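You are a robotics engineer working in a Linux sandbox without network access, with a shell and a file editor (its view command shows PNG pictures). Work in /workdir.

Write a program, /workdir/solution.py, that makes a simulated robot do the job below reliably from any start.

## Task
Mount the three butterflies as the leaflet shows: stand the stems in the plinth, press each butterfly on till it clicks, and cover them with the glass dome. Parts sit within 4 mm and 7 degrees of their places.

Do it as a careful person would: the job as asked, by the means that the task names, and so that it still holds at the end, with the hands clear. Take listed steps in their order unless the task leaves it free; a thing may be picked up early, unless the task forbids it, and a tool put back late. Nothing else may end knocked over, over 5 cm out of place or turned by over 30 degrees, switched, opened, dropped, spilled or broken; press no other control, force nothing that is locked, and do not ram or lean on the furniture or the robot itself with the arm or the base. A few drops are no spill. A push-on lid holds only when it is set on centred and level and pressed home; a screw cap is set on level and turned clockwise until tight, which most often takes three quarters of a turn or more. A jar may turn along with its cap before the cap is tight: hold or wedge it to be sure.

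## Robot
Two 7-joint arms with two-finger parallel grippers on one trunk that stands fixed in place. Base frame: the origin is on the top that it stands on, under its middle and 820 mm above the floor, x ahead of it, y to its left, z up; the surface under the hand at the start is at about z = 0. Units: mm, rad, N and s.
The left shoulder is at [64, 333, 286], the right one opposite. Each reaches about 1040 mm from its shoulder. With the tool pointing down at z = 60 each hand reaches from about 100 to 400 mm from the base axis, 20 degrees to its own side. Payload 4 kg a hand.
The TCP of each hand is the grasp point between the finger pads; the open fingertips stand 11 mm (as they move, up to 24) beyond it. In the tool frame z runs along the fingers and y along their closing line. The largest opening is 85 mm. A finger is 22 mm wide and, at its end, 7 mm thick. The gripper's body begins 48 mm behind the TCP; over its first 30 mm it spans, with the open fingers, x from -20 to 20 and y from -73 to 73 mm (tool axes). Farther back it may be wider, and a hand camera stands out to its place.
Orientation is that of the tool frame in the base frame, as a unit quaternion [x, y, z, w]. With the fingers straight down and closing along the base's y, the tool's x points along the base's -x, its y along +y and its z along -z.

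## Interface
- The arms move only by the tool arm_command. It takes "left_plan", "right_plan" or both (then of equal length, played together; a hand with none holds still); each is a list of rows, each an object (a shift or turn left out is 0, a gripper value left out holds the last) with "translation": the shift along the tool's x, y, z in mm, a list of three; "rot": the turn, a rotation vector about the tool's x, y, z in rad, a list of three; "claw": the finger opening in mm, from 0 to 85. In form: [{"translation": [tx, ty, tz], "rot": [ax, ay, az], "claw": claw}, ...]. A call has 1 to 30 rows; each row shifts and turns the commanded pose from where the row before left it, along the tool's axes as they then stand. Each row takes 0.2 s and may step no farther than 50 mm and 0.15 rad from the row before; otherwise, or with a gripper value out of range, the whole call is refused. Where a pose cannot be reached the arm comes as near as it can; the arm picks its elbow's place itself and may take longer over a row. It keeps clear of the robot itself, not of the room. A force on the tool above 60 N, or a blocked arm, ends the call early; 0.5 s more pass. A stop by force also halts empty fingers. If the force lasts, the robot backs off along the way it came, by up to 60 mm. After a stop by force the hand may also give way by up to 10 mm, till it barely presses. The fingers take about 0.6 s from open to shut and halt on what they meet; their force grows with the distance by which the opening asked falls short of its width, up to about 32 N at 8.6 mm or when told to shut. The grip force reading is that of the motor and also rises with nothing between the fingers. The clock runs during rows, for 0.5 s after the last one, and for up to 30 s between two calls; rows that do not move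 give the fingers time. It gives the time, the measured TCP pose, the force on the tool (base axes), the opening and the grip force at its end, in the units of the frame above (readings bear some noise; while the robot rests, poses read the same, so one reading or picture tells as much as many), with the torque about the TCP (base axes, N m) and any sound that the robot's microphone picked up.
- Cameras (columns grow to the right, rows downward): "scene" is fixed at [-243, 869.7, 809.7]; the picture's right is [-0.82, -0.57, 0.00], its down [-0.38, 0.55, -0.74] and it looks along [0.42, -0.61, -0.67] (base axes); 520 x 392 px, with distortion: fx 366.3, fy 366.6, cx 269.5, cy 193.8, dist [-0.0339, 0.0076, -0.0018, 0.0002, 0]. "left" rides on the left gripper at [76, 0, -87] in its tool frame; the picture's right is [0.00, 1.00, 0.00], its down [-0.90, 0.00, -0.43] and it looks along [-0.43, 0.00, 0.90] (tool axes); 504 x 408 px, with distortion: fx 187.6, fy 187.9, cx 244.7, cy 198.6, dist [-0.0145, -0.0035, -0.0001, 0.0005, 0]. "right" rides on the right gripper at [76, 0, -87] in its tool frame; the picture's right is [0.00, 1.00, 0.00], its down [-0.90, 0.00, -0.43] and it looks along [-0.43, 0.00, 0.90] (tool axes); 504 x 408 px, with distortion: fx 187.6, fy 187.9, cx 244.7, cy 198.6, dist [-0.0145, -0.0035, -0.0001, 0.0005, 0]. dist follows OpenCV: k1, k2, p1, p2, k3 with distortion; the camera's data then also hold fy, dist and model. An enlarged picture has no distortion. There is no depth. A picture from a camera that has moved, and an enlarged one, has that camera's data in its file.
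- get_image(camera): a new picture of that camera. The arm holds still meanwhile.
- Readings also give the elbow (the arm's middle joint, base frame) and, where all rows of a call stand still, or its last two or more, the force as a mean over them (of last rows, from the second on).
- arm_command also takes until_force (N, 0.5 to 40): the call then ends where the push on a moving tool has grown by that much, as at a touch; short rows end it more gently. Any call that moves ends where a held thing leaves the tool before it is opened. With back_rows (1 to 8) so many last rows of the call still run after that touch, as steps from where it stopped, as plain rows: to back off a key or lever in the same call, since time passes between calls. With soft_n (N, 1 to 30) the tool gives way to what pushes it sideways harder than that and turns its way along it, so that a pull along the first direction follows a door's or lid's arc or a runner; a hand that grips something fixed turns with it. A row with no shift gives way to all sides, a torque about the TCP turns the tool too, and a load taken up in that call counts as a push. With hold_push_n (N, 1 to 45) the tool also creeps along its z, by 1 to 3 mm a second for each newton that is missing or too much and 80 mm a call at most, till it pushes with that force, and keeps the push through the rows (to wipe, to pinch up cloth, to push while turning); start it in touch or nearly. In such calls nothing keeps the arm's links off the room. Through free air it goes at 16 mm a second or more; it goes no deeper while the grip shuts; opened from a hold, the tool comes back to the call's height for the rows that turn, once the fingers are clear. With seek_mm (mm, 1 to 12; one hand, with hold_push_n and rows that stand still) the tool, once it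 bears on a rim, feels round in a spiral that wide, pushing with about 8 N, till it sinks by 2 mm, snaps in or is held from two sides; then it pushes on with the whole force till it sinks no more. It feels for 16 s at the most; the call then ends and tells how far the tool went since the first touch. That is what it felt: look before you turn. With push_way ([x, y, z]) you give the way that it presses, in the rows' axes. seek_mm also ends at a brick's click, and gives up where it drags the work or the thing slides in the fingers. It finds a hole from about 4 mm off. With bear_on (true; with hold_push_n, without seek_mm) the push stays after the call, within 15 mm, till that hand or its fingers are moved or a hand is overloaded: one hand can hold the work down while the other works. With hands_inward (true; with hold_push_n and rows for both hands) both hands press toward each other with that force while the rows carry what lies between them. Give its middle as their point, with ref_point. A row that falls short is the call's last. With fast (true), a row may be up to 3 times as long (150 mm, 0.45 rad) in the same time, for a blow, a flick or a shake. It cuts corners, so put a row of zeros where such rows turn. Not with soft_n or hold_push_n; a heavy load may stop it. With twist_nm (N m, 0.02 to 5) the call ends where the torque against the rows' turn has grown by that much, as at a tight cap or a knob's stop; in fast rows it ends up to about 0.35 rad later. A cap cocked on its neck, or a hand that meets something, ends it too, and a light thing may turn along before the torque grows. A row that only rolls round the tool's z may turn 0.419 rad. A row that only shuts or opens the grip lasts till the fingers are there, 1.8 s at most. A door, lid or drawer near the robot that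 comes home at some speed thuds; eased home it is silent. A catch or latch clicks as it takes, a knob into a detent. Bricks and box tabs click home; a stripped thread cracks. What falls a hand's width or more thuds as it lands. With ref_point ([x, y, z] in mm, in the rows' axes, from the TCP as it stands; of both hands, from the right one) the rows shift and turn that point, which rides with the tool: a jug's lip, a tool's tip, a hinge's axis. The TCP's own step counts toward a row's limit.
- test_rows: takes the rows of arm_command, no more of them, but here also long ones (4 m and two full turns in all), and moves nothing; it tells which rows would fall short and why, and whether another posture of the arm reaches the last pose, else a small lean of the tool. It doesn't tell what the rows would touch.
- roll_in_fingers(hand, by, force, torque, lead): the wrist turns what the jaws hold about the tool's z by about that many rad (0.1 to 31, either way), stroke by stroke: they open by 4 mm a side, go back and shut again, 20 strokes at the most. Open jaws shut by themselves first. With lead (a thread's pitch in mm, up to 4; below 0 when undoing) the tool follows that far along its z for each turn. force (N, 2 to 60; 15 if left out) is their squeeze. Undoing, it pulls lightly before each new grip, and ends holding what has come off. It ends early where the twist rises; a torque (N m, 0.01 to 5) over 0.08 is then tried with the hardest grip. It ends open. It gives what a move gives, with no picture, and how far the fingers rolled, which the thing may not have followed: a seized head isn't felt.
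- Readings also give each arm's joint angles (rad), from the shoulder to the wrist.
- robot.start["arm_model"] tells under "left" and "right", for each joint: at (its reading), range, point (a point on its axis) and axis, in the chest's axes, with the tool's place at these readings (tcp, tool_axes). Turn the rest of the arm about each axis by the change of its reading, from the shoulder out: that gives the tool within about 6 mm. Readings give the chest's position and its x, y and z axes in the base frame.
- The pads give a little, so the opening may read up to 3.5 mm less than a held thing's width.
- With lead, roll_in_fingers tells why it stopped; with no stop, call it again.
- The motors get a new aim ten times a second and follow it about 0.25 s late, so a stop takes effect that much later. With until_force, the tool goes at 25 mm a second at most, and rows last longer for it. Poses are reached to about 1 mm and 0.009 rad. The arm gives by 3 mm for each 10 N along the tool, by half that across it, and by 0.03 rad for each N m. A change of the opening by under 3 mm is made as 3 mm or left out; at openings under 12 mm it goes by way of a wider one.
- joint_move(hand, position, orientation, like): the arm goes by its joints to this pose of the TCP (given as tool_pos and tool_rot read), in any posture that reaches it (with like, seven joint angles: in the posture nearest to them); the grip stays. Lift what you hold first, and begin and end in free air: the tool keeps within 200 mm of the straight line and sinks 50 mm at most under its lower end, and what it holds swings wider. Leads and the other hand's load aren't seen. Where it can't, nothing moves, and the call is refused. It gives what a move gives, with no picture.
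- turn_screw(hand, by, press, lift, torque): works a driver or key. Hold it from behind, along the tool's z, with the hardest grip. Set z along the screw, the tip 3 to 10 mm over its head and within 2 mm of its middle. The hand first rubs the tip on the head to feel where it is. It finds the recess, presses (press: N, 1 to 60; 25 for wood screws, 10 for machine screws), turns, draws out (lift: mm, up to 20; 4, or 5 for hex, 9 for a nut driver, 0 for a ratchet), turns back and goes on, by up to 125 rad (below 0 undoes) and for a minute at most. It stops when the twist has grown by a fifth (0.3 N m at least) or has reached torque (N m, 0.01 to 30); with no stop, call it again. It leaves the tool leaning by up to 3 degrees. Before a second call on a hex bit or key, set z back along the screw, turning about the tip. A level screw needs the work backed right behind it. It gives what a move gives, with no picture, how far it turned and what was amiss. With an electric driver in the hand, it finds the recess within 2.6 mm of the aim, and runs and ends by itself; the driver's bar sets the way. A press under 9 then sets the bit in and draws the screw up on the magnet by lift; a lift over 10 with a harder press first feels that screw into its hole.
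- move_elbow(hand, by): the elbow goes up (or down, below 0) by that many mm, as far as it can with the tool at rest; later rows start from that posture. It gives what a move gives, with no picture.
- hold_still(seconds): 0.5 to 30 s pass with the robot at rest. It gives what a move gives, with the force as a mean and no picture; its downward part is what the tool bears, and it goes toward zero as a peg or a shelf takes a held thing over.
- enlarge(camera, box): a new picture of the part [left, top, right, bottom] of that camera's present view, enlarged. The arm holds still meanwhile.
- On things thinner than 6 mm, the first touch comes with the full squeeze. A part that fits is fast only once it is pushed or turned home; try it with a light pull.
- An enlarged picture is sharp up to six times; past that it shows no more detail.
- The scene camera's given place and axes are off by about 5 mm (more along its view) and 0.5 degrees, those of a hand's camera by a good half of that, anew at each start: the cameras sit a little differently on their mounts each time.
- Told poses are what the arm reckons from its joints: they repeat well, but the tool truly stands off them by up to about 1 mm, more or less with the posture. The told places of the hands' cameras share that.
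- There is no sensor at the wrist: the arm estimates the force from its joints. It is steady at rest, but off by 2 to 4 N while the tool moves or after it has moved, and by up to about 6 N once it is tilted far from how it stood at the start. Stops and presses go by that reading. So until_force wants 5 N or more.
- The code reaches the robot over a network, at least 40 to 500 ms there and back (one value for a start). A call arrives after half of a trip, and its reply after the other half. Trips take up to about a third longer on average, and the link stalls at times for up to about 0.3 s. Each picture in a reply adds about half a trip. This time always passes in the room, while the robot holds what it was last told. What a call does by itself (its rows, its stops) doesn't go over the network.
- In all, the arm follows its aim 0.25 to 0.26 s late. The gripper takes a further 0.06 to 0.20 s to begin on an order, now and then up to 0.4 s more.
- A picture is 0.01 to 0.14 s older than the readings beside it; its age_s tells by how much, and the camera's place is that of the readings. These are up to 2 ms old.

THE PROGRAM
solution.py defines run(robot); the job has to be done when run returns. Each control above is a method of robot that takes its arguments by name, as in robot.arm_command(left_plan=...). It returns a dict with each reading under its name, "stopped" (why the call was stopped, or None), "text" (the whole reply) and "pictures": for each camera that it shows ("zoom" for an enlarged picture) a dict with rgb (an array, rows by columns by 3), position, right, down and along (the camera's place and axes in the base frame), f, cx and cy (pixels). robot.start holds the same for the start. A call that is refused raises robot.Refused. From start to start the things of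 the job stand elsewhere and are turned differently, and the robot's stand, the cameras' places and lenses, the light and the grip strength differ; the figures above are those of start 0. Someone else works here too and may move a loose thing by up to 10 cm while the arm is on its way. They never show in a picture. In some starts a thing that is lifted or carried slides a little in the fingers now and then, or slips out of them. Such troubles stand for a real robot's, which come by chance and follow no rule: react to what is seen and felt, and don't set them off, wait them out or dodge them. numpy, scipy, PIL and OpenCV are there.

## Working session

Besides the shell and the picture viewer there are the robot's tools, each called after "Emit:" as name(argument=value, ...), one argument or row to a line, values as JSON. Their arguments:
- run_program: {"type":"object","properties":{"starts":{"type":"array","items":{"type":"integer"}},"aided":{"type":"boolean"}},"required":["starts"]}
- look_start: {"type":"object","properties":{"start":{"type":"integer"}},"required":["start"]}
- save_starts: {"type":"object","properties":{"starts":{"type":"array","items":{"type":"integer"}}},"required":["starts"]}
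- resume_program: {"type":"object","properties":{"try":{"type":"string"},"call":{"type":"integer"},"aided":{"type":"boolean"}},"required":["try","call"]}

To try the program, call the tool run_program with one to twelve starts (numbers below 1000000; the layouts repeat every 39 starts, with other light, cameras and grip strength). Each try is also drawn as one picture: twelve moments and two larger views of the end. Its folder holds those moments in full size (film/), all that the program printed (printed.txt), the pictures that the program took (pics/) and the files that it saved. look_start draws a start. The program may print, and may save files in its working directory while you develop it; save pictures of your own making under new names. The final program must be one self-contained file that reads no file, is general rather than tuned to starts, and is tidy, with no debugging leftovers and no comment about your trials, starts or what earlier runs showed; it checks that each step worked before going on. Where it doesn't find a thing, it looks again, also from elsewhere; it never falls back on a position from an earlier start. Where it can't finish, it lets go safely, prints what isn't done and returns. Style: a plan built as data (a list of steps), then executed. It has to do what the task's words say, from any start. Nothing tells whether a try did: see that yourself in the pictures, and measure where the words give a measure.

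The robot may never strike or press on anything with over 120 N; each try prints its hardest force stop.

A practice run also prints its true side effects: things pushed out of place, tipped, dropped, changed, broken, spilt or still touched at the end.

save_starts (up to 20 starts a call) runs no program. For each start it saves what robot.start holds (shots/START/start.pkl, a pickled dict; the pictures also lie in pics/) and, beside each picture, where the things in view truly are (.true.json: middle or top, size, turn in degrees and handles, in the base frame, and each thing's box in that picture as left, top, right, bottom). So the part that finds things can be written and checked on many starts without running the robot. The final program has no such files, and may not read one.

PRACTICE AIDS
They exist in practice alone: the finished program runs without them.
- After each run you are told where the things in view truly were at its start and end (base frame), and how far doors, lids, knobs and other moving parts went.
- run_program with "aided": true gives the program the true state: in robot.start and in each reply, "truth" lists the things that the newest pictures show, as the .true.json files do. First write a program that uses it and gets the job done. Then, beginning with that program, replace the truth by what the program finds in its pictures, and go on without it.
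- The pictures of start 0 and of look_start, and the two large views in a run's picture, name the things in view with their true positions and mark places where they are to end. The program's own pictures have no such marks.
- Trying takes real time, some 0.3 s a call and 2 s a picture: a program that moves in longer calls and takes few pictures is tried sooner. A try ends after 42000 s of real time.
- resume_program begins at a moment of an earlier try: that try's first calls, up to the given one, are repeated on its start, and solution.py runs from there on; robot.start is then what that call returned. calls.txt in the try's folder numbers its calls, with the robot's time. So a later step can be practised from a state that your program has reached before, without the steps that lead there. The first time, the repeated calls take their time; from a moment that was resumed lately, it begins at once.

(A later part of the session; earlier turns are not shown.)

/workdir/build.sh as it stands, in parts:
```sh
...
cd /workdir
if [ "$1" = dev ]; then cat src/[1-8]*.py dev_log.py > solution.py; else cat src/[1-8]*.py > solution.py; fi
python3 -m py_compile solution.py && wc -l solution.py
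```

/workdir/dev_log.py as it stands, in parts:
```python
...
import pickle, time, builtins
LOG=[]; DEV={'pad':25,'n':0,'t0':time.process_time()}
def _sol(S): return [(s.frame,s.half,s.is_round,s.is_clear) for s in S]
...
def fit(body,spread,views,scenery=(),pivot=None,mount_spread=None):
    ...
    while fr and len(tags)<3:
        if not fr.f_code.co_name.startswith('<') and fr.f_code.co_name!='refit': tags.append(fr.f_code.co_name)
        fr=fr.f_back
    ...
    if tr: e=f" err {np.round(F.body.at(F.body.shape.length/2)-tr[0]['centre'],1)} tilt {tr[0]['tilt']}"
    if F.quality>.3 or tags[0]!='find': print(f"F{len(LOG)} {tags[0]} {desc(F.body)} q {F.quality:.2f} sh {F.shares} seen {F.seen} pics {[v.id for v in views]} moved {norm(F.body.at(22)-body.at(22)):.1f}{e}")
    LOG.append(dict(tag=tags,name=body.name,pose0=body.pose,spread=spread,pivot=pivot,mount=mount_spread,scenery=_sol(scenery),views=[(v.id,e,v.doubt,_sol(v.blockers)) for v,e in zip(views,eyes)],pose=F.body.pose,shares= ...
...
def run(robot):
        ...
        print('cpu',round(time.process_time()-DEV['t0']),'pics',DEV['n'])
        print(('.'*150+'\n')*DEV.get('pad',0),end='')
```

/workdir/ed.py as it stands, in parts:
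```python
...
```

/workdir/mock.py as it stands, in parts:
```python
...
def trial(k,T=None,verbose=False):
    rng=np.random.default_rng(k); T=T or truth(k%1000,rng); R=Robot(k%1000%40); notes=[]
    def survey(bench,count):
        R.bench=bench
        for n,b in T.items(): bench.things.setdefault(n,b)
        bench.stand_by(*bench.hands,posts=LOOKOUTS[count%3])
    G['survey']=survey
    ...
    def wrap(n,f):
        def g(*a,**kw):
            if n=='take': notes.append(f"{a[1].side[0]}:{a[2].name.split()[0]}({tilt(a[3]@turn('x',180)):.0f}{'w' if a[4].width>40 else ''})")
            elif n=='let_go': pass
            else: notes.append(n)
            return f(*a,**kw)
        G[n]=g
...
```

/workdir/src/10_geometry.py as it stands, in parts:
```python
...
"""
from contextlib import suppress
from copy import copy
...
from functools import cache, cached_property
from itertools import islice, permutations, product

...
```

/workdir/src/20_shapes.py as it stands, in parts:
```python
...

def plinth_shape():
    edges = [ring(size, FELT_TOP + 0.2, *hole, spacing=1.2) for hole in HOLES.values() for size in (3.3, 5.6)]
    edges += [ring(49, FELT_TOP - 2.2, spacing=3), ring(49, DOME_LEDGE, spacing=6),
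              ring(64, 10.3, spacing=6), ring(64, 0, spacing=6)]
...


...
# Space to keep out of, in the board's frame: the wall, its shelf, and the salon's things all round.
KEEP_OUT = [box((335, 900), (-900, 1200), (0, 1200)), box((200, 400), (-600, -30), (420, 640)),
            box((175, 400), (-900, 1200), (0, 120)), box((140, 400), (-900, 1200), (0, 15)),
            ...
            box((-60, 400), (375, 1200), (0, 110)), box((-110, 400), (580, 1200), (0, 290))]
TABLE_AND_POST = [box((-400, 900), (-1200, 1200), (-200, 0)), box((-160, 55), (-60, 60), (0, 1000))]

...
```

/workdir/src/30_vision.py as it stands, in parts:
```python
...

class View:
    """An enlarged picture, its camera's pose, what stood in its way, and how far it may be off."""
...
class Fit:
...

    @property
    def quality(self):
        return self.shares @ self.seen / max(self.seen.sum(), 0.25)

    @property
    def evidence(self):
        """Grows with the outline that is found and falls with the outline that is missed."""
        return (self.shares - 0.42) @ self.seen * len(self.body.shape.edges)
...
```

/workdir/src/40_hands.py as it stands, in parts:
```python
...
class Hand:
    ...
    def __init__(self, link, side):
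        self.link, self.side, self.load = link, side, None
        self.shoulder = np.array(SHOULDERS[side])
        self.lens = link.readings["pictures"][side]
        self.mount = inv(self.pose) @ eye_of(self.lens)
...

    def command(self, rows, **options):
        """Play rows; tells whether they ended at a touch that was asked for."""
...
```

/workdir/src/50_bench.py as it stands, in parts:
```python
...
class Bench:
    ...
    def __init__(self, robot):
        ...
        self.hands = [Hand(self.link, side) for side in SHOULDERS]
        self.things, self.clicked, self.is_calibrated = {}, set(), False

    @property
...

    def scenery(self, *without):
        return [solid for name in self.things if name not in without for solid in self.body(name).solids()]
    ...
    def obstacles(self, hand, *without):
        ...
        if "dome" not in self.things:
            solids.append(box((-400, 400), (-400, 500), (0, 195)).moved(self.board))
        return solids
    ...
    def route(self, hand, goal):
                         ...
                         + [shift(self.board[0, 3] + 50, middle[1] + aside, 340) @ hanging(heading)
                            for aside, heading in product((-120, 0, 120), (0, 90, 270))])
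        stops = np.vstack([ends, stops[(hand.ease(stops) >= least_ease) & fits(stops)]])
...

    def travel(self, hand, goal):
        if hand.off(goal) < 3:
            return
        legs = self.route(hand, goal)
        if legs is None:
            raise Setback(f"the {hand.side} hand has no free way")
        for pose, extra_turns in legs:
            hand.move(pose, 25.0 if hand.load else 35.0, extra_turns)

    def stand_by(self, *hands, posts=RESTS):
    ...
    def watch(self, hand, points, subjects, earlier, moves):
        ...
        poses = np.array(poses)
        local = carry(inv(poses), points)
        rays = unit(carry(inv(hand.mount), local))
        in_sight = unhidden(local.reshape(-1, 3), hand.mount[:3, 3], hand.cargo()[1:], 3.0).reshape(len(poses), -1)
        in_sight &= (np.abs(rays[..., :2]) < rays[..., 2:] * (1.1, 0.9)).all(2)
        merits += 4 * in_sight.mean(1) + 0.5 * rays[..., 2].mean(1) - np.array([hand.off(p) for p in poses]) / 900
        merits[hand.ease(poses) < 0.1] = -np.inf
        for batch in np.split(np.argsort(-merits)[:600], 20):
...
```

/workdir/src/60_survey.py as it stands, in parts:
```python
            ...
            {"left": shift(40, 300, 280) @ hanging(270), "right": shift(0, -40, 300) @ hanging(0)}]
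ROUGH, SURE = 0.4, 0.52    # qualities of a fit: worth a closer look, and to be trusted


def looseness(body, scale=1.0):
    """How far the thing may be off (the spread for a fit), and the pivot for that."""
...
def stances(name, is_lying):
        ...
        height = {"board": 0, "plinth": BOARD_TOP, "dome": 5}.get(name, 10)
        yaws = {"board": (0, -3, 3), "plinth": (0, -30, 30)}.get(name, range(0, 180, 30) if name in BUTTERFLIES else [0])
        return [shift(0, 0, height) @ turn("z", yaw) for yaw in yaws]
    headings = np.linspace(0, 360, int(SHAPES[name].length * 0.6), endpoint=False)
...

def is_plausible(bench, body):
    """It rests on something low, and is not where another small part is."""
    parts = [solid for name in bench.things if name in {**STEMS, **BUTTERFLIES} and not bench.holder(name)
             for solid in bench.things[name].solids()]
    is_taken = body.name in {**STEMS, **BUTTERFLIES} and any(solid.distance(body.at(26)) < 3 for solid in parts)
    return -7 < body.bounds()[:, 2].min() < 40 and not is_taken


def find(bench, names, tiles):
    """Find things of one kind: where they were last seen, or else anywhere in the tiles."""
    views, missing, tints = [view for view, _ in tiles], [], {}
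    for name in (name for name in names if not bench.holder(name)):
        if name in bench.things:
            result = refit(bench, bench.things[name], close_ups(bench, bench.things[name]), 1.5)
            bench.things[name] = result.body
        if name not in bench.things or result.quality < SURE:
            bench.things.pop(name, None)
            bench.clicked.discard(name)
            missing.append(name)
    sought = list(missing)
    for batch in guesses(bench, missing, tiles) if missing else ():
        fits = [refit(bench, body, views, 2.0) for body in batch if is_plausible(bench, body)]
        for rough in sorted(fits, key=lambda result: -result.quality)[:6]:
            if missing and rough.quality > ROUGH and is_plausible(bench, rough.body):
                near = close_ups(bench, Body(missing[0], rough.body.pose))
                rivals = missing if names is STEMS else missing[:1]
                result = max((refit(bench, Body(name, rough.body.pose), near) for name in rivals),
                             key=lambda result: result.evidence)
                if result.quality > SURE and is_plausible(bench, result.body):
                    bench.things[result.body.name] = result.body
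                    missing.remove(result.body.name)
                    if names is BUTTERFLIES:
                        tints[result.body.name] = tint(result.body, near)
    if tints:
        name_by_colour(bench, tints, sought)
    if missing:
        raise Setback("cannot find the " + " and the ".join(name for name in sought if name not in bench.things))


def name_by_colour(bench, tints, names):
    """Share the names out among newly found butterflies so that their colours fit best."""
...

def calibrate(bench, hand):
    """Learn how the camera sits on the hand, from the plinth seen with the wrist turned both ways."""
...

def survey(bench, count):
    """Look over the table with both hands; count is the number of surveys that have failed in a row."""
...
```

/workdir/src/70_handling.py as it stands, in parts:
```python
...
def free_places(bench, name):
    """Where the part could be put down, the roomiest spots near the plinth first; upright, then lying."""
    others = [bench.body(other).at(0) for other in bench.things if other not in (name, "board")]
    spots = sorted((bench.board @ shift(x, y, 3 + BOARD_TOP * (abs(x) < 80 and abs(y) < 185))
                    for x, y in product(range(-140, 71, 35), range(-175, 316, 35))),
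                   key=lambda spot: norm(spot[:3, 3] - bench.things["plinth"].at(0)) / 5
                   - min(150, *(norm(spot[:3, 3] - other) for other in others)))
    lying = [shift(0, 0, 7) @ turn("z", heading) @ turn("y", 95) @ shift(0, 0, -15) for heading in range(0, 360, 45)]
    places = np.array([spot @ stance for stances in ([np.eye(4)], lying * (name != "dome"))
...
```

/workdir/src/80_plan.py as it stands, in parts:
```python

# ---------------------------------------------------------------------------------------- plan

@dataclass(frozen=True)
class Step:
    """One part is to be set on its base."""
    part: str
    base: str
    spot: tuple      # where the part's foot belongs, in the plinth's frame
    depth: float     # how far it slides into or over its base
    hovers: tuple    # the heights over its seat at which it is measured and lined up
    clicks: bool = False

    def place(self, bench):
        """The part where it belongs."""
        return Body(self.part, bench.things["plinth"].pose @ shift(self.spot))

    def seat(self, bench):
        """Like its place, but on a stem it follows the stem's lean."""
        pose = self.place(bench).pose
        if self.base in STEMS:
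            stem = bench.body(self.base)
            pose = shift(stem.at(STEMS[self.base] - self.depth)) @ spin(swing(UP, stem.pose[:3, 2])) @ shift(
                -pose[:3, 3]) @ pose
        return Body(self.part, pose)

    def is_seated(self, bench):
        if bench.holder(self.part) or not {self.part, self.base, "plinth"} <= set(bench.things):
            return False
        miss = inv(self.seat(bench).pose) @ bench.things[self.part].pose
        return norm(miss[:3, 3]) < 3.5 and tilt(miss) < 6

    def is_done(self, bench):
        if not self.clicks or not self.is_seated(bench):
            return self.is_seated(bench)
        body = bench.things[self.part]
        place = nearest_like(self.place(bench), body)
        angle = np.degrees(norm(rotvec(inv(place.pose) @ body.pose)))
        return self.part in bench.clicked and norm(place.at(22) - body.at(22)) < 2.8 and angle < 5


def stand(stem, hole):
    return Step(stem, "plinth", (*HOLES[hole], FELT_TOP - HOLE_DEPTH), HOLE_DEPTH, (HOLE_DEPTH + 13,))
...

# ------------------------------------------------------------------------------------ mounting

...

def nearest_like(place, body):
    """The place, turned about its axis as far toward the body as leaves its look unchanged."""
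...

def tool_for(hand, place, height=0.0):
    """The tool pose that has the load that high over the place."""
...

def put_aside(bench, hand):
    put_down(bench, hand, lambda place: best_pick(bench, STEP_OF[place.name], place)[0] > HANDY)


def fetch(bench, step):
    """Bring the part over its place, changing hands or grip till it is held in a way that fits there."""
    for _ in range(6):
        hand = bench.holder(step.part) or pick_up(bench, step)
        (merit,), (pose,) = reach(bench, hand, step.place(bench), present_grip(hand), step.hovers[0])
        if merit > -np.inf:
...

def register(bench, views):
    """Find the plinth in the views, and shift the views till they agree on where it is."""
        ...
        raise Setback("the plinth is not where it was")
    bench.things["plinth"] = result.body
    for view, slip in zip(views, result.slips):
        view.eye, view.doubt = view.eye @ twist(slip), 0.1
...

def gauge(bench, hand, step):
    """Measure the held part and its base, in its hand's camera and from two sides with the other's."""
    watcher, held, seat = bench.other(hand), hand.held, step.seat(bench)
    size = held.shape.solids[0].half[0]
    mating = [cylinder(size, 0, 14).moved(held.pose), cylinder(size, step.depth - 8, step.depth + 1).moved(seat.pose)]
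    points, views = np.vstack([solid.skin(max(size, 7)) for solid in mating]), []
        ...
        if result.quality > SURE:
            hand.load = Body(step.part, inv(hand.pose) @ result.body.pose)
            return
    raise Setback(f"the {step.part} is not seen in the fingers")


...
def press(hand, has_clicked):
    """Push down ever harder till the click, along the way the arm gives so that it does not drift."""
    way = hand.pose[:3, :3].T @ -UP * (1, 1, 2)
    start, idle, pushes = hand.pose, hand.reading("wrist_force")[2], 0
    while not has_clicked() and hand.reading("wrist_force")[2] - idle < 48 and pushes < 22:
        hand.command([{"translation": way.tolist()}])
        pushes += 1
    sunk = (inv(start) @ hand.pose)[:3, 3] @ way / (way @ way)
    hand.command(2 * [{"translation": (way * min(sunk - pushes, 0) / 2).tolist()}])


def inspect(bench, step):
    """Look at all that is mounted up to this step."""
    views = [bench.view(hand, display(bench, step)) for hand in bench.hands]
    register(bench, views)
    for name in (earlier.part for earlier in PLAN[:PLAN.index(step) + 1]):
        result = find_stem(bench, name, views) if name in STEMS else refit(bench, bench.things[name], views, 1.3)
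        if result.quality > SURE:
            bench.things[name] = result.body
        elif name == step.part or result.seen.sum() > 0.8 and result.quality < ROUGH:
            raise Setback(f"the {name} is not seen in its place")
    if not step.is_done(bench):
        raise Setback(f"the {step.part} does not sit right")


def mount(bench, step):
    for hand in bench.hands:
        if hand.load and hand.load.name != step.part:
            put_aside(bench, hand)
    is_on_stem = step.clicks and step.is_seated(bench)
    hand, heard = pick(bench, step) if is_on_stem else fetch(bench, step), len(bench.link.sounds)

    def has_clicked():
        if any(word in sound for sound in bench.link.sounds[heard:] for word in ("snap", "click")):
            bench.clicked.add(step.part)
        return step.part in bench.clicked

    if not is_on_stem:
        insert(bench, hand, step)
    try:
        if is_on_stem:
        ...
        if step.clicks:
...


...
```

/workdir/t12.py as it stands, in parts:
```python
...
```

```bash
cd /workdir && cp -r src src_v1 && python3 t19.py | awk '{printf "%s %s %s/%s  ", $2,$3,$11,$13}' ; python3 - <<'E'
from ed import sub
import os
s=open('src/80_plan.py').read()
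a=s.index('# ------------------------------------------------------------------------------------ mounting')
plan,rest=s[:a],s[a:]
open('src/80_mounting.py','w').write('\n\n'+rest); os.remove('src/80_plan.py')
open('src/25_plan.py','w').write('''

# ---------------------------------------------------------------------------------------- plan

def nearest_like(place, body):
    """The place, turned about its axis as far toward the body as leaves its look unchanged."""
    (cosine, sine), step = (inv(place.pose) @ body.pose)[:2, 0], body.shape.symmetry
    return Body(place.name, place.pose @ turn("z", step * round(np.degrees(np.arctan2(sine, cosine)) / step)))


@dataclass(frozen=True)
class Step:
    """One part is to be set on its base."""
    part: str
    base: str
    spot: tuple      # where the part's foot belongs, in the plinth's frame
    depth: float     # how far it slides into or over its base
    hovers: tuple    # the heights over its seat at which it is measured and lined up
    clicks: bool = False

    def place(self, bench):
        """The part where it belongs."""
        return Body(self.part, bench.things["plinth"].pose @ shift(self.spot))

    def seat(self, bench):
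        """Like its place, but on a stem it follows the stem's lean."""
        place = self.place(bench)
        if self.base not in STEMS:
            return place
        stem = bench.body(self.base)
        top, lean = stem.at(STEMS[self.base] - self.depth), spin(swing(UP, stem.pose[:3, 2]))
        return place.moved(shift(top) @ lean @ shift(-place.at(0)))

    def is_seated(self, bench):
        """The part rests in or on its base, however roughly."""
        if bench.holder(self.part) or not {self.part, self.base, "plinth"} <= set(bench.things):
            return False
        miss = inv(self.seat(bench).pose) @ bench.things[self.part].pose
        return norm(miss[:3, 3]) < 8 and tilt(miss) < 12

    def is_capped(self, bench):
        """A butterfly sits on the part."""
        return any(step.base == self.part and step.is_seated(bench) for step in PLAN)

    def is_done(self, bench):
        if self.is_capped(bench) or not self.is_seated(bench):
            return self.is_capped(bench)
        body = bench.things[self.part]
        place = nearest_like(self.place(bench), body)
        if not self.clicks:
            return norm(place.at(10) - body.at(10)) < 3.5 and tilt(body.pose) < 6.5
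        angle = np.degrees(norm(rotvec(inv(place.pose) @ body.pose)))
        return self.part in bench.pressed and norm(place.at(22) - body.at(22)) < 2.8 and angle < 5


'''+plan[plan.index('def stand('):].rstrip()+'\n')
m='80_mounting.py'
s=open('src/'+m).read()
s=s[:s.index('def nearest_like')]+s[s.index('def tool_for'):]
s=s[:s.index('def register')]+s[s.index('def gauge'):]
s=s[:s.index('def inspect')]+'''def inspect(bench, step):
    """Look at all that is mounted, and make sure of this step and of those before it."""
    if step.part not in review(bench, [bench.view(hand, display(bench, step)) for hand in bench.hands]):
        raise Setback(f"the {step.part} is not seen in its place")
    for earlier in PLAN[:PLAN.index(step) + 1]:
        if not earlier.is_done(bench):
            raise Setback(f"the {earlier.part} does not sit right")


def mount(bench, step):
    for hand in bench.hands:
        if hand.load and hand.load.name != step.part:
            put_aside(bench, hand)
    is_on_stem = step.clicks and step.is_seated(bench)
    hand, heard = pick(bench, step) if is_on_stem else fetch(bench, step), len(bench.link.sounds)

    def has_clicked():
        return any(word in sound for sound in bench.link.sounds[heard:] for word in ("snap", "click"))

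    if not is_on_stem:
        bench.pressed.discard(step.part)
        insert(bench, hand, step)
    try:
        if is_on_stem:
            gauge(bench, hand, step)
        if step.clicks:
            straighten(bench, hand, step)
            if step.part in bench.pressed or press(hand, has_clicked):
                bench.pressed.add(step.part)
            straighten(bench, hand, step)
    finally:
        let_go(bench, hand)
    inspect(bench, step)
    bench.stand_by(bench.other(hand))


# ------------------------------------------------------------------------------------- running

PATIENCE = 14    # setbacks before the job is given up


def rise(bench, hand):
    """Lift the hand straight up over all that stands on the table, as far as the arm and its room allow."""
    lowest = min(solid.skin(50)[:, 2].min() for solid in (solid.moved(hand.pose) for solid in hand.cargo()))
    way = line(hand.pose, shift(max(TALLEST + AMPLE - lowest, 0) * UP) @ hand.pose)
    overhead = [SHELF.moved(bench.board), *bench.other(hand).limb()]
    count = np.cumprod((hand.ease(way) > -0.1) & (hand.room(way, hand.cargo(), overhead) > 5)).sum()
    if count:
        hand.move(way[count - 1], 10.0)


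def back_away(bench):
    """After a setback: forget a load that has gone, and draw the hands out of the work, an empty one first."""
    for hand in bench.hands:
        if hand.gap < 1.5:
            hand.load = None
    for hand in sorted(bench.hands, key=lambda hand: hand.load is not None):
        with suppress(Setback):
            if not hand.load and hand.room(hand.pose[None], hand.cargo(), bench.scenery())[0] < AMPLE:
                hand.move(backed(hand.pose), 10.0)
            rise(bench, hand)
            bench.stand_by(hand)


def run(robot):
    bench = Bench(robot)
    for _ in range(PATIENCE):
        try:
            survey(bench)
            for step in PLAN:
                if not step.is_done(bench):
                    mount(bench, step)
            break
        except Setback as setback:
            print("Setback:", setback)
            bench.doubts += 1
            back_away(bench)
    for hand in bench.hands:
        with suppress(Setback):
            if hand.load:
                put_down(bench, hand)
    with suppress(Setback):
        bench.stand_by(*bench.hands)
    undone = [step.part for step in PLAN if not step.is_done(bench)]
    print("Not mounted: " + ", ".join(undone) if undone else "The butterflies are mounted and covered.")
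'''
open('src/'+m,'w').write(s)
sub(m,'''def gauge(bench, hand, step):
    """Measure the held part and its base, in its hand's camera and from two sides with the other's."""''','''def gauge(bench, hand, step):
    """Measure the held part and its base, in its hand's camera and from two sides with the other's.

    Tells whether the part was seen in the fingers.
    """''')
sub(m,'''            hand.load = Body(step.part, inv(hand.pose) @ result.body.pose)
            return
    raise Setback(f"the {step.part} is not seen in the fingers")
''','''            hand.load = result.body.moved(inv(hand.pose))
            return True
    return False
''')
sub(m,'''            gauge(bench, hand, step)
            if hand.off(''','''            if not gauge(bench, hand, step):
                back_away(bench)
                if hand.load:
                    put_aside(bench, hand)
                raise Setback(f"the {step.part} is not seen in the fingers")
            if hand.off(''')
sub(m,'''    """Push down ever harder till the click, along the way the arm gives so that it does not drift."""
    way = hand.pose[:3, :3].T @ -UP * (1, 1, 2)
    start, idle, pushes = hand.pose, hand.reading("wrist_force")[2], 0
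    while not has_clicked() and hand.reading("wrist_force")[2] - idle < 48 and pushes < 22:
        hand.command([{"translation": way.tolist()}])
        pushes += 1
''','''    """Push down ever harder till the click, along the way the arm gives so that it does not drift.

    Tells whether the part is home: it has clicked, or it bears more than a click takes.
    """
    way = hand.pose[:3, :3].T @ -UP * (1, 1, 2)
    start, idle, pushes, is_home = hand.pose, hand.reading("wrist_force")[2], 0, has_clicked()
    while not is_home and pushes < 22:
        hand.command([{"translation": way.tolist()}])
        pushes, is_home = pushes + 1, has_clicked() or hand.reading("wrist_force")[2] - idle > 48
''')
sub(m,'''min(sunk - pushes, 0) / 2).tolist()}])
''','''min(sunk - pushes, 0) / 2).tolist()}])
    return is_home
''')

f='20_shapes.py'
sub(f,'''def plinth_shape():
    edges = [ring(size, FELT_TOP + 0.2, *hole, spacing=1.2) for hole in HOLES.values() for size in (3.3, 5.6)]
''','''def plinth_shape(filled=()):
    """Over each of the holes that are filled, the top of a stem's collar shows."""
    edges = [ring(size, FELT_TOP + 0.2, *hole, spacing=1.2) for hole in HOLES.values() for size in (3.3, 5.6)]
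    edges += [ring(6.4, FELT_TOP - HOLE_DEPTH + 31, *hole, spacing=1.0) for hole in filled]
''')
sub(f,'''KEEP_OUT = [box((335, 900), (-900, 1200), (0, 1200)), box((200, 400), (-600, -30), (420, 640)),''','''SHELF = box((200, 400), (-600, -30), (420, 640))
KEEP_OUT = [box((335, 900), (-900, 1200), (0, 1200)), SHELF,''')
sub(f,'''TABLE_AND_POST =''','''TALLEST = 195.0    # no part stands higher than this
TABLE_AND_POST =''')

f='30_vision.py'
sub(f,'''    @property
    def evidence(self):''','''    @property
    def is_refuted(self):
        """The thing would show well if it were there, and it does not."""
        return self.seen.max() > 0.5 and self.quality < ROUGH

    @property
    def evidence(self):''')
sub(f,'''class View:''','''ROUGH, SURE = 0.4, 0.52    # qualities of a fit: worth a closer look, and to be trusted


class View:''')

f='40_hands.py'
sub(f,'''    def command(self, rows''','''    def sees(self, poses, points):
        """In each pose, the share of the points that lie in the camera's field, clear of the hand and its load."""
        local = carry(inv(poses), points)
        rays = carry(inv(self.mount), local)
        is_clear = unhidden(local.reshape(-1, 3), self.mount[:3, 3], self.cargo()[1:], 3.0).reshape(len(poses), -1)
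        return (is_clear & (np.abs(rays[..., :2]) < rays[..., 2:] * (1.1, 0.9)).all(2)).mean(1)

    def command(self, rows''')

f='50_bench.py'
sub(f,'''        self.things, self.clicked, self.is_calibrated = {}, set(), False
''','''        self.things, self.pressed, self.is_calibrated = {}, set(), False
        self.doubts = 1    # reasons to look over the table anew, counted since that last succeeded
''')
sub(f,'''    def scenery(self, *without):''','''    def ground(self, point):
        """The height of the board or the table under the point."""
        return BOARD_TOP * (np.abs(carry(inv(self.board), point)[0, :2]) < (90, 195)).all()

    def riders(self):
        """The parts that rest on the plinth."""
        return [name for name in STEP_OF if {name, "plinth"} <= set(self.things) and not self.holder(name)
                and norm((self.things[name].at(0) - self.things["plinth"].at(0))[:2]) < 35]

    def move_plinth(self, pose):
        for name in self.riders():
            self.things[name] = self.things[name].moved(pose @ inv(self.things["plinth"].pose))
        self.things["plinth"] = Body("plinth", pose)

    def scenery(self, *without):''')
sub(f,'(0, 195)).moved(self.board))','(0, TALLEST)).moved(self.board))')
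sub(f,'''    def travel(self, hand, goal):
        if hand.off(goal) < 3:
            return
        legs = self.route(hand, goal)
        if legs is None:
            raise Setback(f"the {hand.side} hand has no free way")
''','''    def glance(self, body):
        """Make sure that nobody has moved the thing, if one of the cameras can tell."""
        points = np.vstack([solid.skin(25) for solid in body.shape.solids[:1]])
        points = carry(body.pose, points[points[:, 2] < 11])
        hand = max(self.hands, key=lambda hand: hand.sees(hand.pose[None], points)[0] * unhidden(
            points, (hand.pose @ hand.mount)[:3, 3], self.other(hand).limb(), 3.0).mean())
        views = [self.view(hand, body.bounds(8))]
        if fit(body, [2.5, 2.5, 1, 1, 1, 2], views, self.scenery(body.name)).is_refuted:
            raise Setback(f"the {body.name} is not where it was")

    def travel(self, hand, goal):
        """Go there by a free way; before going down near the plinth or the dome, look whether they have stayed."""
        if hand.off(goal) < 3:
            return
        legs = self.route(hand, goal)
        if legs is None:
            raise Setback(f"the {hand.side} hand has no free way")
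        for name in () if self.doubts else ("plinth", "dome"):
            near = cylinder(170, 0, TALLEST).moved(self.things[name].pose)
            if not self.holder(name) and clearance(goal[None], hand.cargo(), [near])[0] < 0:
                self.glance(self.things[name])
''')
sub(f,'''        local = carry(inv(poses), points)
        rays = unit(carry(inv(hand.mount), local))
        in_sight = unhidden(local.reshape(-1, 3), hand.mount[:3, 3], hand.cargo()[1:], 3.0).reshape(len(poses), -1)
        in_sight &= (np.abs(rays[..., :2]) < rays[..., 2:] * (1.1, 0.9)).all(2)
        merits += 4 * in_sight.mean(1) + 0.5 * rays[..., 2].mean(1) - np.array([hand.off(p) for p in poses]) / 900
''','''        centred = unit(carry(inv(poses @ hand.mount), points))[..., 2].mean(1)
        merits += 4 * hand.sees(poses, points) + 0.5 * centred - np.array([hand.off(pose) for pose in poses]) / 900
''')

f='60_survey.py'
sub(f,'''ROUGH, SURE = 0.4, 0.52    # qualities of a fit: worth a closer look, and to be trusted
''','')
sub(f,'''        yaws = {"board": (0, -3, 3), "plinth": (0, -30, 30)}.get(name, range(0, 180, 30) if name in BUTTERFLIES else [0])
''','''        yaws = range(0, 180, 30) if name in BUTTERFLIES else (0, -3, 3) if name == "board" else [0]
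''')
s=open('src/'+f).read()
s=s[:s.index('def is_plausible')]+'''def is_plausible(bench, body):
    """It rests on something low, and a small part is not inside another thing."""
    is_small = body.name in {**STEMS, **BUTTERFLIES}
    is_inside = is_small and any(solid.distance(body.at(26)) < 3 * (name in STEP_OF)
                                 for name in bench.things if name != "dome" for solid in bench.body(name).solids())
    return -7 < body.bounds()[:, 2].min() < 40 and not is_inside


def find(bench, names, tiles):
    """Find the loose things of one kind: where they were last seen, or else anywhere in the tiles."""
    views, missing, tints = [view for view, _ in tiles], [], {}
    for name in (name for name in names if not bench.holder(name) and name not in bench.riders()):
        if name in bench.things:
            result = refit(bench, bench.things[name], close_ups(bench, bench.things[name]), 1.5)
            bench.things[name] = result.body
        if name not in bench.things or result.quality < SURE:
            bench.things.pop(name, None)
            missing.append(name)
    sought = list(missing)
    for batch in guesses(bench, missing, tiles) if missing else ():
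        fits = [refit(bench, body, views, 2.0) for body in batch]
        for rough in sorted(fits, key=lambda result: -result.quality)[:6]:
            if missing and rough.quality > ROUGH:
                near = close_ups(bench, Body(missing[0], rough.body.pose))
                rivals = missing if names is STEMS else missing[:1]
                result = max((refit(bench, Body(name, rough.body.pose), near) for name in rivals),
                             key=lambda result: result.evidence)
                if result.quality > SURE and result.seen.sum() > 0.6 and is_plausible(bench, result.body):
                    bench.things[result.body.name] = result.body
                    missing.remove(result.body.name)
                    if names is BUTTERFLIES:
                        tints[result.body.name] = tint(result.body, near)
    if tints:
        name_by_colour(bench, tints, sought)
    if missing:
        raise Setback("cannot find the " + " and the ".join(name for name in sought if name not in bench.things))
'''.replace('for body in batch]','for body in batch if is_rested(body)]').replace('if is_rested(body)]','if is_plausible(bench, body)]').replace('rough.quality > ROUGH:','rough.quality > ROUGH and is_plausible(bench, rough.body):')+'\n\n'+s[s.index('def name_by_colour'):]
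s=s.replace('def calibrate(','''def fit_plinth(bench, pose, views, scale=1.0):
    """Fit the plinth from that pose on, taking along what rests on it."""
    filled = [step.spot[:2] for step in PLAN if step.part in STEMS and step.is_seated(bench)]
    plinth, scenery = Body("plinth", pose, plinth_shape(filled)), bench.scenery("plinth", *bench.riders())
    for name in bench.riders():
        scenery += bench.things[name].moved(pose @ inv(bench.things["plinth"].pose)).solids()
    return fit(plinth, looseness(plinth, scale)[0], views, scenery)


def find_plinth(bench, tiles):
    """Try where it was last seen and then what scans find, with each way that its holes may lie."""
    scans = (body for view, area in tiles for body in scan("plinth", stances("plinth", False), view, area, 3.0)[:3])
    for guess in chain([bench.things["plinth"]] if "plinth" in bench.things else [], scans):
        views = close_ups(bench, guess)
        rough = fit_plinth(bench, shift(*guess.at(0)[:2], bench.ground(guess.at(0))), views, 2.0)
        if rough.quality > ROUGH - 0.05:
            result = max((fit_plinth(bench, shift(rough.body.at(0)) @ turn("z", yaw), views, 1.5)
                          for yaw in range(-56, 57, 8)), key=lambda result: result.evidence)
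            if result.quality > SURE:
                return bench.move_plinth(result.body.pose)
    raise Setback("cannot find the plinth")


def register(bench, views):
    """Find the plinth in the views, and shift the views till they agree on where it is."""
    result = fit_plinth(bench, bench.things["plinth"].pose, views)
    if result.quality < SURE:
        raise Setback("the plinth is not where it was")
    bench.move_plinth(result.body.pose)
    for view, slip in zip(views, result.slips):
        view.eye, view.doubt = view.eye @ twist(slip), 0.1


def find_stem(bench, name, views):
    """Measure how a stem leans in its hole."""
    place = STEP_OF[name].place(bench)
    return fit(place, [0.4, 0.4, 0.7, 2.5, 2.5, 0], views, bench.scenery(name), place.pose @ shift(0, 0, 10))


def review(bench, views):
    """Measure what rests on the plinth and forget what has plainly gone; tells what was seen well."""
    register(bench, views)
    seen = []
    for name in reversed(bench.riders()):
        is_in_hole = name in STEMS and STEP_OF[name].is_seated(bench)
        result = find_stem(bench, name, views) if is_in_hole else refit(bench, bench.things[name], views, 1.3)
        if result.quality > SURE:
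            bench.things[name] = result.body
            seen.append(name)
        elif result.is_refuted and not STEP_OF[name].is_capped(bench):
            del bench.things[name]
    return seen


def calibrate(''')
s=s.replace('''    bench.things["plinth"] = result.body
    hand.mount_error''','''    bench.move_plinth(result.body.pose)
    hand.mount_error''')
s=s[:s.index('def survey(')]+'''def survey(bench):
    """Look over the table with both hands, from other places and more widely each time that it fails."""
    def strip(front, back, right, left):
        return carry(bench.board, np.array(list(product((front, back), (right, left), (0, 50))), float))

    posts = LOOKOUTS[(bench.doubts - 1) % len(LOOKOUTS)]
    bench.stand_by(*bench.hands, posts=posts)
    whole = [(bench.view(hand), strip(-200, 160, -300, 400)) for hand in bench.hands]
    find(bench, ["board"], whole)
    find_plinth(bench, whole)
    if bench.riders():
        points = np.vstack([bench.things[name].bounds(5) for name in ("plinth", *bench.riders())])
        review(bench, [bench.view(hand, points) for hand in bench.hands])
    find(bench, ["dome"], whole)
    if not bench.is_calibrated:
        for hand in bench.hands:
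            bench.stand_by(bench.other(hand))
            calibrate(bench, hand)
        bench.is_calibrated = True
        bench.stand_by(*bench.hands, posts=posts)
        for name in ("board", "dome"):
            find(bench, [name], whole)
    areas = [strip(-135, 140, y, y + 270) for y in (-235, 15)]
    if bench.doubts > 1:
        areas = [strip(-200, 150, y, y + 270) for y in (-340, -90, 160)]
    tiles = [(bench.view(hand, area), area) for hand in bench.hands for area in areas]
    for names in (BUTTERFLIES, STEMS):
        find(bench, names, tiles)
    bench.doubts = 0
'''
open('src/'+f,'w').write(s)
sub('10_geometry.py','from itertools import islice','from itertools import chain, islice')
E
./build.sh; python3 -m pyflakes solution.py 2>&1 | head
```

```text
53 0 -0.0/0.91  55 1 0.0/0.82  58 1 0.1/0.84  60 2 -0.2/0.84  64 2 -0.1/0.80  66 3 0.3/0.79  71 3 0.3/0.73  74 3 0.1/0.75  80 3 0.5/0.79  83 3 0.6/0.80  107 3 0.9/0.79  110 3 1.6/0.83  118 3 -0.1/0.73  120 3 0.5/0.64  122 3 0.7/0.65  90 0 0.1/0.87  92 1 0.0/0.84  95 1 0.2/0.82  97 2 0.3/0.81  101 2 0.5/0.78  103 3 0.4/0.72  108 3 0.4/0.71  111 3 0.1/0.73  119 3 0.4/0.74  122 3 0.5/0.77  129 3 0.8/0.76  132 3 0.4/0.81  140 3 0.2/0.71  142 3 0.1/0.64  144 3 0.1/0.65  73 0 0.1/0.90  75 1 -0.0/0.85  78 1 -0.0/0.90  80 2 -0.3/0.87  84 2 -0.0/0.85  86 3 -1.5/0.78  91 3 -1.0/0.75  94 3 -0.3/0.80  100 3 -0.6/0.82  103 3 -0.2/0.83  111 3 0.0/0.81  114 3 0.9/0.81  122 3 1.4/0.72  124 3 1.3/0.69  1569 solution.py
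python3.13: No module named pyflakes
```

```bash
cd /workdir && python3 - <<'E'
from ed import sub
sub('25_plan.py','''        if self.is_capped(bench) or not self.is_seated(bench):
            return self.is_capped(bench)
''','''        if self.is_capped(bench):
            return True
        if not self.is_seated(bench):
            return False
''')
E
sed -i 's/^    def survey(bench,count):/    def survey(bench):/; s/posts=LOOKOUTS\[count%3\])/posts=LOOKOUTS[(bench.doubts-1)%3]); bench.doubts=0/; s/(hand.link.sounds.append(.snap.),c())/True/' mock.py; python3 t12.py 3; python3 - <<'E'
import json,cv2,numpy as np
ims=[]
for s,n in ((5,'blue'),(16,'blue'),(16,'yellow'),(31,'orange'),(32,'yellow')):
    best=None
    for c in ('left','right'):
        for t in json.load(open(f'/workdir/shots/{s}/pics/000_{c}.true.json'))['things']:
            if n in t['name'] and 'box' in t:
                b=t['box']; a=(b[2]-b[0])*(b[3]-b[1])
                if not best or a>best[0]: best=(a,c,b,t)
    if not best: print(s,n,'none'); continue
    a,c,b,t=best; print(s,n,{k:v for k,v in t.items() if k not in('box',)})
    im=np.pad(cv2.imread(f'/workdir/shots/{s}/pics/000_{c}.png'),((60,60),(60,60),(0,0))); x,y=int((b[0]+b[2])/2)+60,int((b[1]+b[3])/2)+60
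    ims.append(cv2.resize(im[y-40:y+40,x-40:x+40],(300,300),interpolation=cv2.INTER_CUBIC))
cv2.imwrite('/workdir/m.png',np.hstack(ims))
E
```

```text
3 [ 275. -250.] r:long(10) l:medium(0) l:short(0) r:yellow(30) l:orange(20) l:blue(20) r:dome(0) OK calls 128 rows 1063 ease 0.04 cpu 24
5 blue {'name': 'blue enamel butterfly', 'centre': [202.0, -435.0, 15.0], 'size': [46.0, 12.0, 44.0], 'yaw': 17.0, 'tilt': 109, 'foot_top_z': [0.0, 31.0]}
16 blue {'name': 'blue enamel butterfly', 'centre': [182.0, -404.0, 10.0], 'size': [46.0, 12.0, 44.0], 'yaw': 43.0, 'tilt': 89, 'foot_top_z': [4.0, 17.0]}
16 yellow {'name': 'yellow enamel butterfly', 'centre': [188.0, -162.0, 13.0], 'size': [46.0, 12.0, 44.0], 'yaw': 47.0, 'tilt': 97, 'foot_top_z': [4.0, 22.0]}
31 orange {'name': 'orange enamel butterfly', 'centre': [181.0, -338.0, 11.0], 'size': [46.0, 12.0, 44.0], 'yaw': -90.0, 'tilt': 114, 'foot_top_z': [-4.0, 26.0]}
32 yellow {'name': 'yellow enamel butterfly', 'centre': [363.0, -186.0, 12.0], 'size': [46.0, 12.0, 44.0], 'yaw': 63.0, 'tilt': 101, 'foot_top_z': [0.0, 25.0]}
```

View /workdir/m.png

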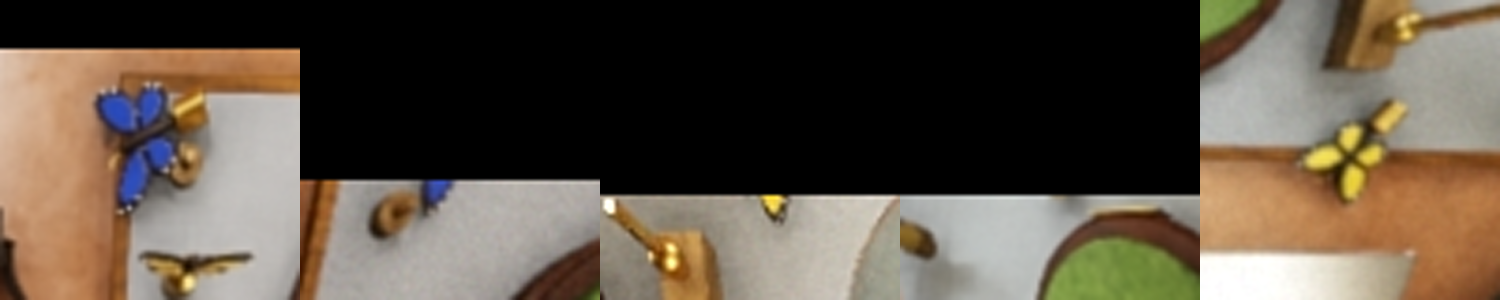

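```bash
cd /workdir && cat > t21.py <<'E'
from mock import *
_l=let_go
def lg(bench,hand):
    b=hand.held
    if not STEP_OF[b.name].place(bench).at(0).round().tolist()==b.at(0).round().tolist(): print('  let go',hand.side,b.name,(inv(bench.board)@b.pose)[:3,3],b.pose[:3,2].round(2),b.pose[:3,0].round(2))
    _l(bench,hand)
G['let_go']=lg
_b=best_pick
def bp(bench,step,body,*w):
    r=_b(bench,step,body,*w)
    if 'butter' in body.name: print('  pick',sys._getframe(1).f_code.co_name,body.name,(inv(bench.board)@body.pose)[:3,3],round(tilt(body.pose)),w,round(r[0],1),r[1].side,r[3].width,(inv(body.pose)@r[2])[:3,2].round(2))
    return r
G['best_pick']=bp
for k in sys.argv[1:]: trial(int(k))
E
python3 t21.py 31 2>&1 | cut -c1-170 | awk 'NR<14 || !/lambda/' & python3 t21.py 32 2>&1 | cut -c1-170 | awk 'NR<14 || !/lambda/' > o2.txt; wait; cat o2.txt
```

```text
  pick pick yellow butterfly [ -20. -171.   16.] 0 () 16.3 right 4.8 [-0.   0.5 -0.9]
  pick pick orange butterfly [-73.9 -88.   19.9] 114 () 7.2 left 12.6 [0.9 0.  0.4]
  pick pick orange butterfly [-73.9 -88.   19.9] 114 ('dome',) 7.2 left 12.6 [0.9 0.  0.4]
  pick <lambda> orange butterfly [-129.4   24.4   11.3] 95 () 16.8 left 12.6 [1.  0.1 0.1]
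  let go left orange butterfly [-129.4   24.4    2.3] [-0.7  0.7 -0.1] [ 0.1 -0.1 -1. ]
  pick pick orange butterfly [-129.4   24.4    2.3] 95 () -inf left 12.6 [ 0.8 -0.4  0.4]
  pick pick orange butterfly [-129.4   24.4    2.3] 95 ('dome',) -inf left 12.6 [ 0.8 -0.4  0.4]
  pick pick orange butterfly [-129.4   24.4    2.3] 95 () -inf left 12.6 [ 0.8 -0.4  0.4]
  pick pick orange butterfly [-129.4   24.4    2.3] 95 ('dome',) -inf left 12.6 [ 0.8 -0.4  0.4]
31 [ 275. -250.] r:long(10) l:medium(0) l:short(0) r:yellow(30) l:orange(1) hand_over put_down [Setback: neither hand can get at the orange butterfly] [Setback: neither h
  let go left short stem [-10.5 -74.2  14. ] [0. 0. 1.] [-0.5  0.9  0. ]
  pick pick yellow butterfly [68.8 73.8 16.2] 101 () -2.0 left 12.6 [ 0.9 -0.   0.4]
  pick pick yellow butterfly [68.8 73.8 16.2] 101 ('dome',) -2.0 left 12.6 [ 0.9 -0.   0.4]
  pick <lambda> yellow butterfly [-129.4   24.4   11.3] 95 () 15.9 left 12.6 [1.  0.1 0.1]
  let go left yellow butterfly [-129.4   24.4    2.3] [-0.7  0.7 -0.1] [ 0.1 -0.1 -1. ]
  pick pick yellow butterfly [-129.4   24.4    2.3] 95 () -inf left 12.6 [ 0.8 -0.4  0.4]
  pick pick yellow butterfly [-129.4   24.4    2.3] 95 ('dome',) -inf left 12.6 [ 0.8 -0.4  0.4]
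  pick pick yellow butterfly [-129.4   24.4    2.3] 95 () -inf left 12.6 [ 0.8 -0.4  0.4]
  pick pick yellow butterfly [-129.4   24.4    2.3] 95 ('dome',) -inf left 12.6 [ 0.8 -0.4  0.4]
32 [ 275. -250.] r:long(10) l:medium(0) l:short(0) l:yellow(14) hand_over put_down [Setback: neither hand can get at the yellow butterfly] [Setback: neither hand can get 
```

```bash
cd /workdir && python3 - <<'E'
from ed import sub
sub('80_mounting.py','''def put_aside(bench, hand):
    put_down(bench, hand, lambda place: best_pick(bench, STEP_OF[place.name], place)[0] > HANDY)
''','''def put_aside(bench, hand):
    """Put the load where it is easy to pick up again, and see how it has settled."""
    name = hand.load.name
    put_down(bench, hand, lambda place: best_pick(bench, STEP_OF[name], place)[0] > HANDY)
    result = refit(bench, bench.things[name], close_ups(bench, bench.things[name]), 2.0)
    if result.quality < SURE:
        raise Setback(f"the {name} has not stayed where it was put")
    bench.things[name] = result.body
''')
sub('70_handling.py','''    spots = sorted((bench.board @ shift(x, y, 3 + BOARD_TOP * (abs(x) < 80 and abs(y) < 185))
                    for x, y in product(range(-140, 71, 35), range(-175, 316, 35))),
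                   key=lambda spot: norm(spot[:3, 3] - bench.things["plinth"].at(0)) / 5
                   - min(150, *(norm(spot[:3, 3] - other) for other in others)))
''','''    points = carry(bench.board, np.array(list(product(range(-140, 71, 35), range(-175, 316, 35), [0]))))
    points = sorted(points, key=lambda point: norm(point - bench.things["plinth"].at(0)) / 5
                    - min(150, *(norm(point - other) for other in others)))
    size = 56 if name == "dome" else 25
    spots = [shift(*point[:2], bench.ground(point) + 3) for point in points
             if len({bench.ground(point + size * way) for way in np.vstack([np.eye(3), -np.eye(3)])}) == 1]
''')
sub('70_handling.py','"""Where the part could be put down, the roomiest spots near the plinth first; upright, then lying."""','"""Level places to put the part down, the roomiest ones near the plinth first; upright, then lying."""')
sub('50_bench.py','< (90, 195)).all()','< (95, 200)).all()')
s=open('mock.py').read()
s=s.replace("""            elif n=='let_go': pass
            else: notes.append(n)
""","""            elif n=='put_down':
                notes.append(n); name=a[1].load.name; f(*a,**kw); a[0].things[name]=a[0].things[name].moved(shift(0,0,6)); return
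            else: notes.append(n)
""")
open('mock.py','w').write(s)
s=open('dev_log.py').read()
s=s.replace("print(('.'*150+'\\n')*DEV.get('pad',0),end='')","print('\\n'*DEV.get('pad',0),end='')").replace("'pad':25","'pad':3500")
s=s.replace("not fr.f_code.co_name.startswith('<') and fr.f_code.co_name!='refit'","not fr.f_code.co_name.startswith('<') and fr.f_code.co_name not in('refit','fit_plinth','find_stem')")
s=s.replace("if F.quality>.3 or tags[0]!='find':","if F.quality>.3 and tags[0]!='find_plinth' or F.quality>.65 or 'find' not in tags[0]:")
s+="PATIENCE=5\n"
open('dev_log.py','w').write(s)
E
sed -i "s/grep -v '^\\\\.\\\\.\\\\.'/grep -v -e '^\\\\.\\\\.\\\\.' -e '^\$'/" sh.sh; cat sh.sh; ./build.sh dev; (python3 t12.py 31 16 > o1.txt 2>&1 & python3 t12.py 32 15 > o2.txt 2>&1; wait); cat o1.txt o2.txt
```

```text
#!/bin/sh
# sh.sh run from to : the log without travel calls
grep -v -e '^\.\.\.' -e '^$' runs/$1*/printed.txt | sed -n "${2:-1},${3:-9999}p" | sed 's/stopped in row \([0-9]*\) ([a-z]* hand): the force on the tool changed by as much as was asked.*/TOUCH \1/; s/ butterfly//; s/ q7 [-0-9.]*//; s/  */ /g; s/{.until_force.: \([0-9]*\)}/uf\1/' | cut -c1-200
1623 solution.py
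31 [ 275. -250.] r:long(10) l:medium(0) l:short(0) r:yellow(30) l:orange(1) hand_over put_down l:orange(8) hand_over r:orange(52) l:blue(20) r:dome(0) OK calls 153 rows 1255 ease 0.06 cpu 31
16 [ 275. -250.] r:long(10) l:medium(0) l:short(0) l:yellow(14) hand_over r:yellow(64) l:orange(20) r:blue(24w) hand_over put_down l:blue(10) hand_over r:blue(48) r:dome(0) OK calls 163 rows 1305 ease -0.00 cpu 35
32 [ 275. -250.] r:long(10) l:medium(0) l:short(0) l:yellow(14) hand_over put_down l:yellow(8) hand_over r:yellow(38) l:orange(20) l:blue(20) r:dome(0) OK calls 154 rows 1310 ease 0.02 cpu 36
NO ROUTE right stand_by mount
[  -0.3    0.8   -0.5    0.8    0.5    0.5    0.6   -0.2   -0.8   49.4 -268.1  188.7] 
 [   1.    0.   -0.    0.   -1.    0.   -0.   -0.   -1.  275. -610.  330.] 
 other [  -0.    -1.     0.    -1.     0.     0.    -0.    -0.    -1.   264.5 -287.8  169.4]
[20. 20.] [0.1 0.5]
15 [ 275. -250.] r:long(10) l:medium(0) l:short(0) r:yellow(30) l:orange(12w) hand_over r:orange(62) put_down l:orange(0) [Setback: the right hand has no free way] l:blue(20) r:dome(0) OK calls 159 rows 1348 ease 0.01 cpu 31
```

```bash
cd /workdir && python3 - <<'E'
from ed import sub
sub('40_hands.py','''        self.link, self.side, self.load = link, side, None
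''','''        self.link, self.side, self.load = link, side, None
        self.trail = deque(maxlen=8)    # the last poses that it has travelled from
''')
sub('10_geometry.py','from contextlib','from collections import deque\nfrom contextlib')
sub('50_bench.py','''                            for aside, heading in product((-120, 0, 120), (0, 90, 270))])''','''                            for aside, heading in product((-120, 0, 120), (0, 90, 270))] + list(hand.trail))''')
sub('50_bench.py','''        for pose, extra_turns in legs:
''','''        for pose, extra_turns in legs:
            hand.trail.append(hand.pose)
''')
E
./build.sh dev; python3 t12.py 15
```

```text
1626 solution.py
15 [ 275. -250.] r:long(10) l:medium(0) l:short(0) r:yellow(30) l:orange(12w) hand_over r:orange(62) put_down l:orange(0) l:blue(20) r:dome(0) OK calls 153 rows 1286 ease 0.01 cpu 34
```

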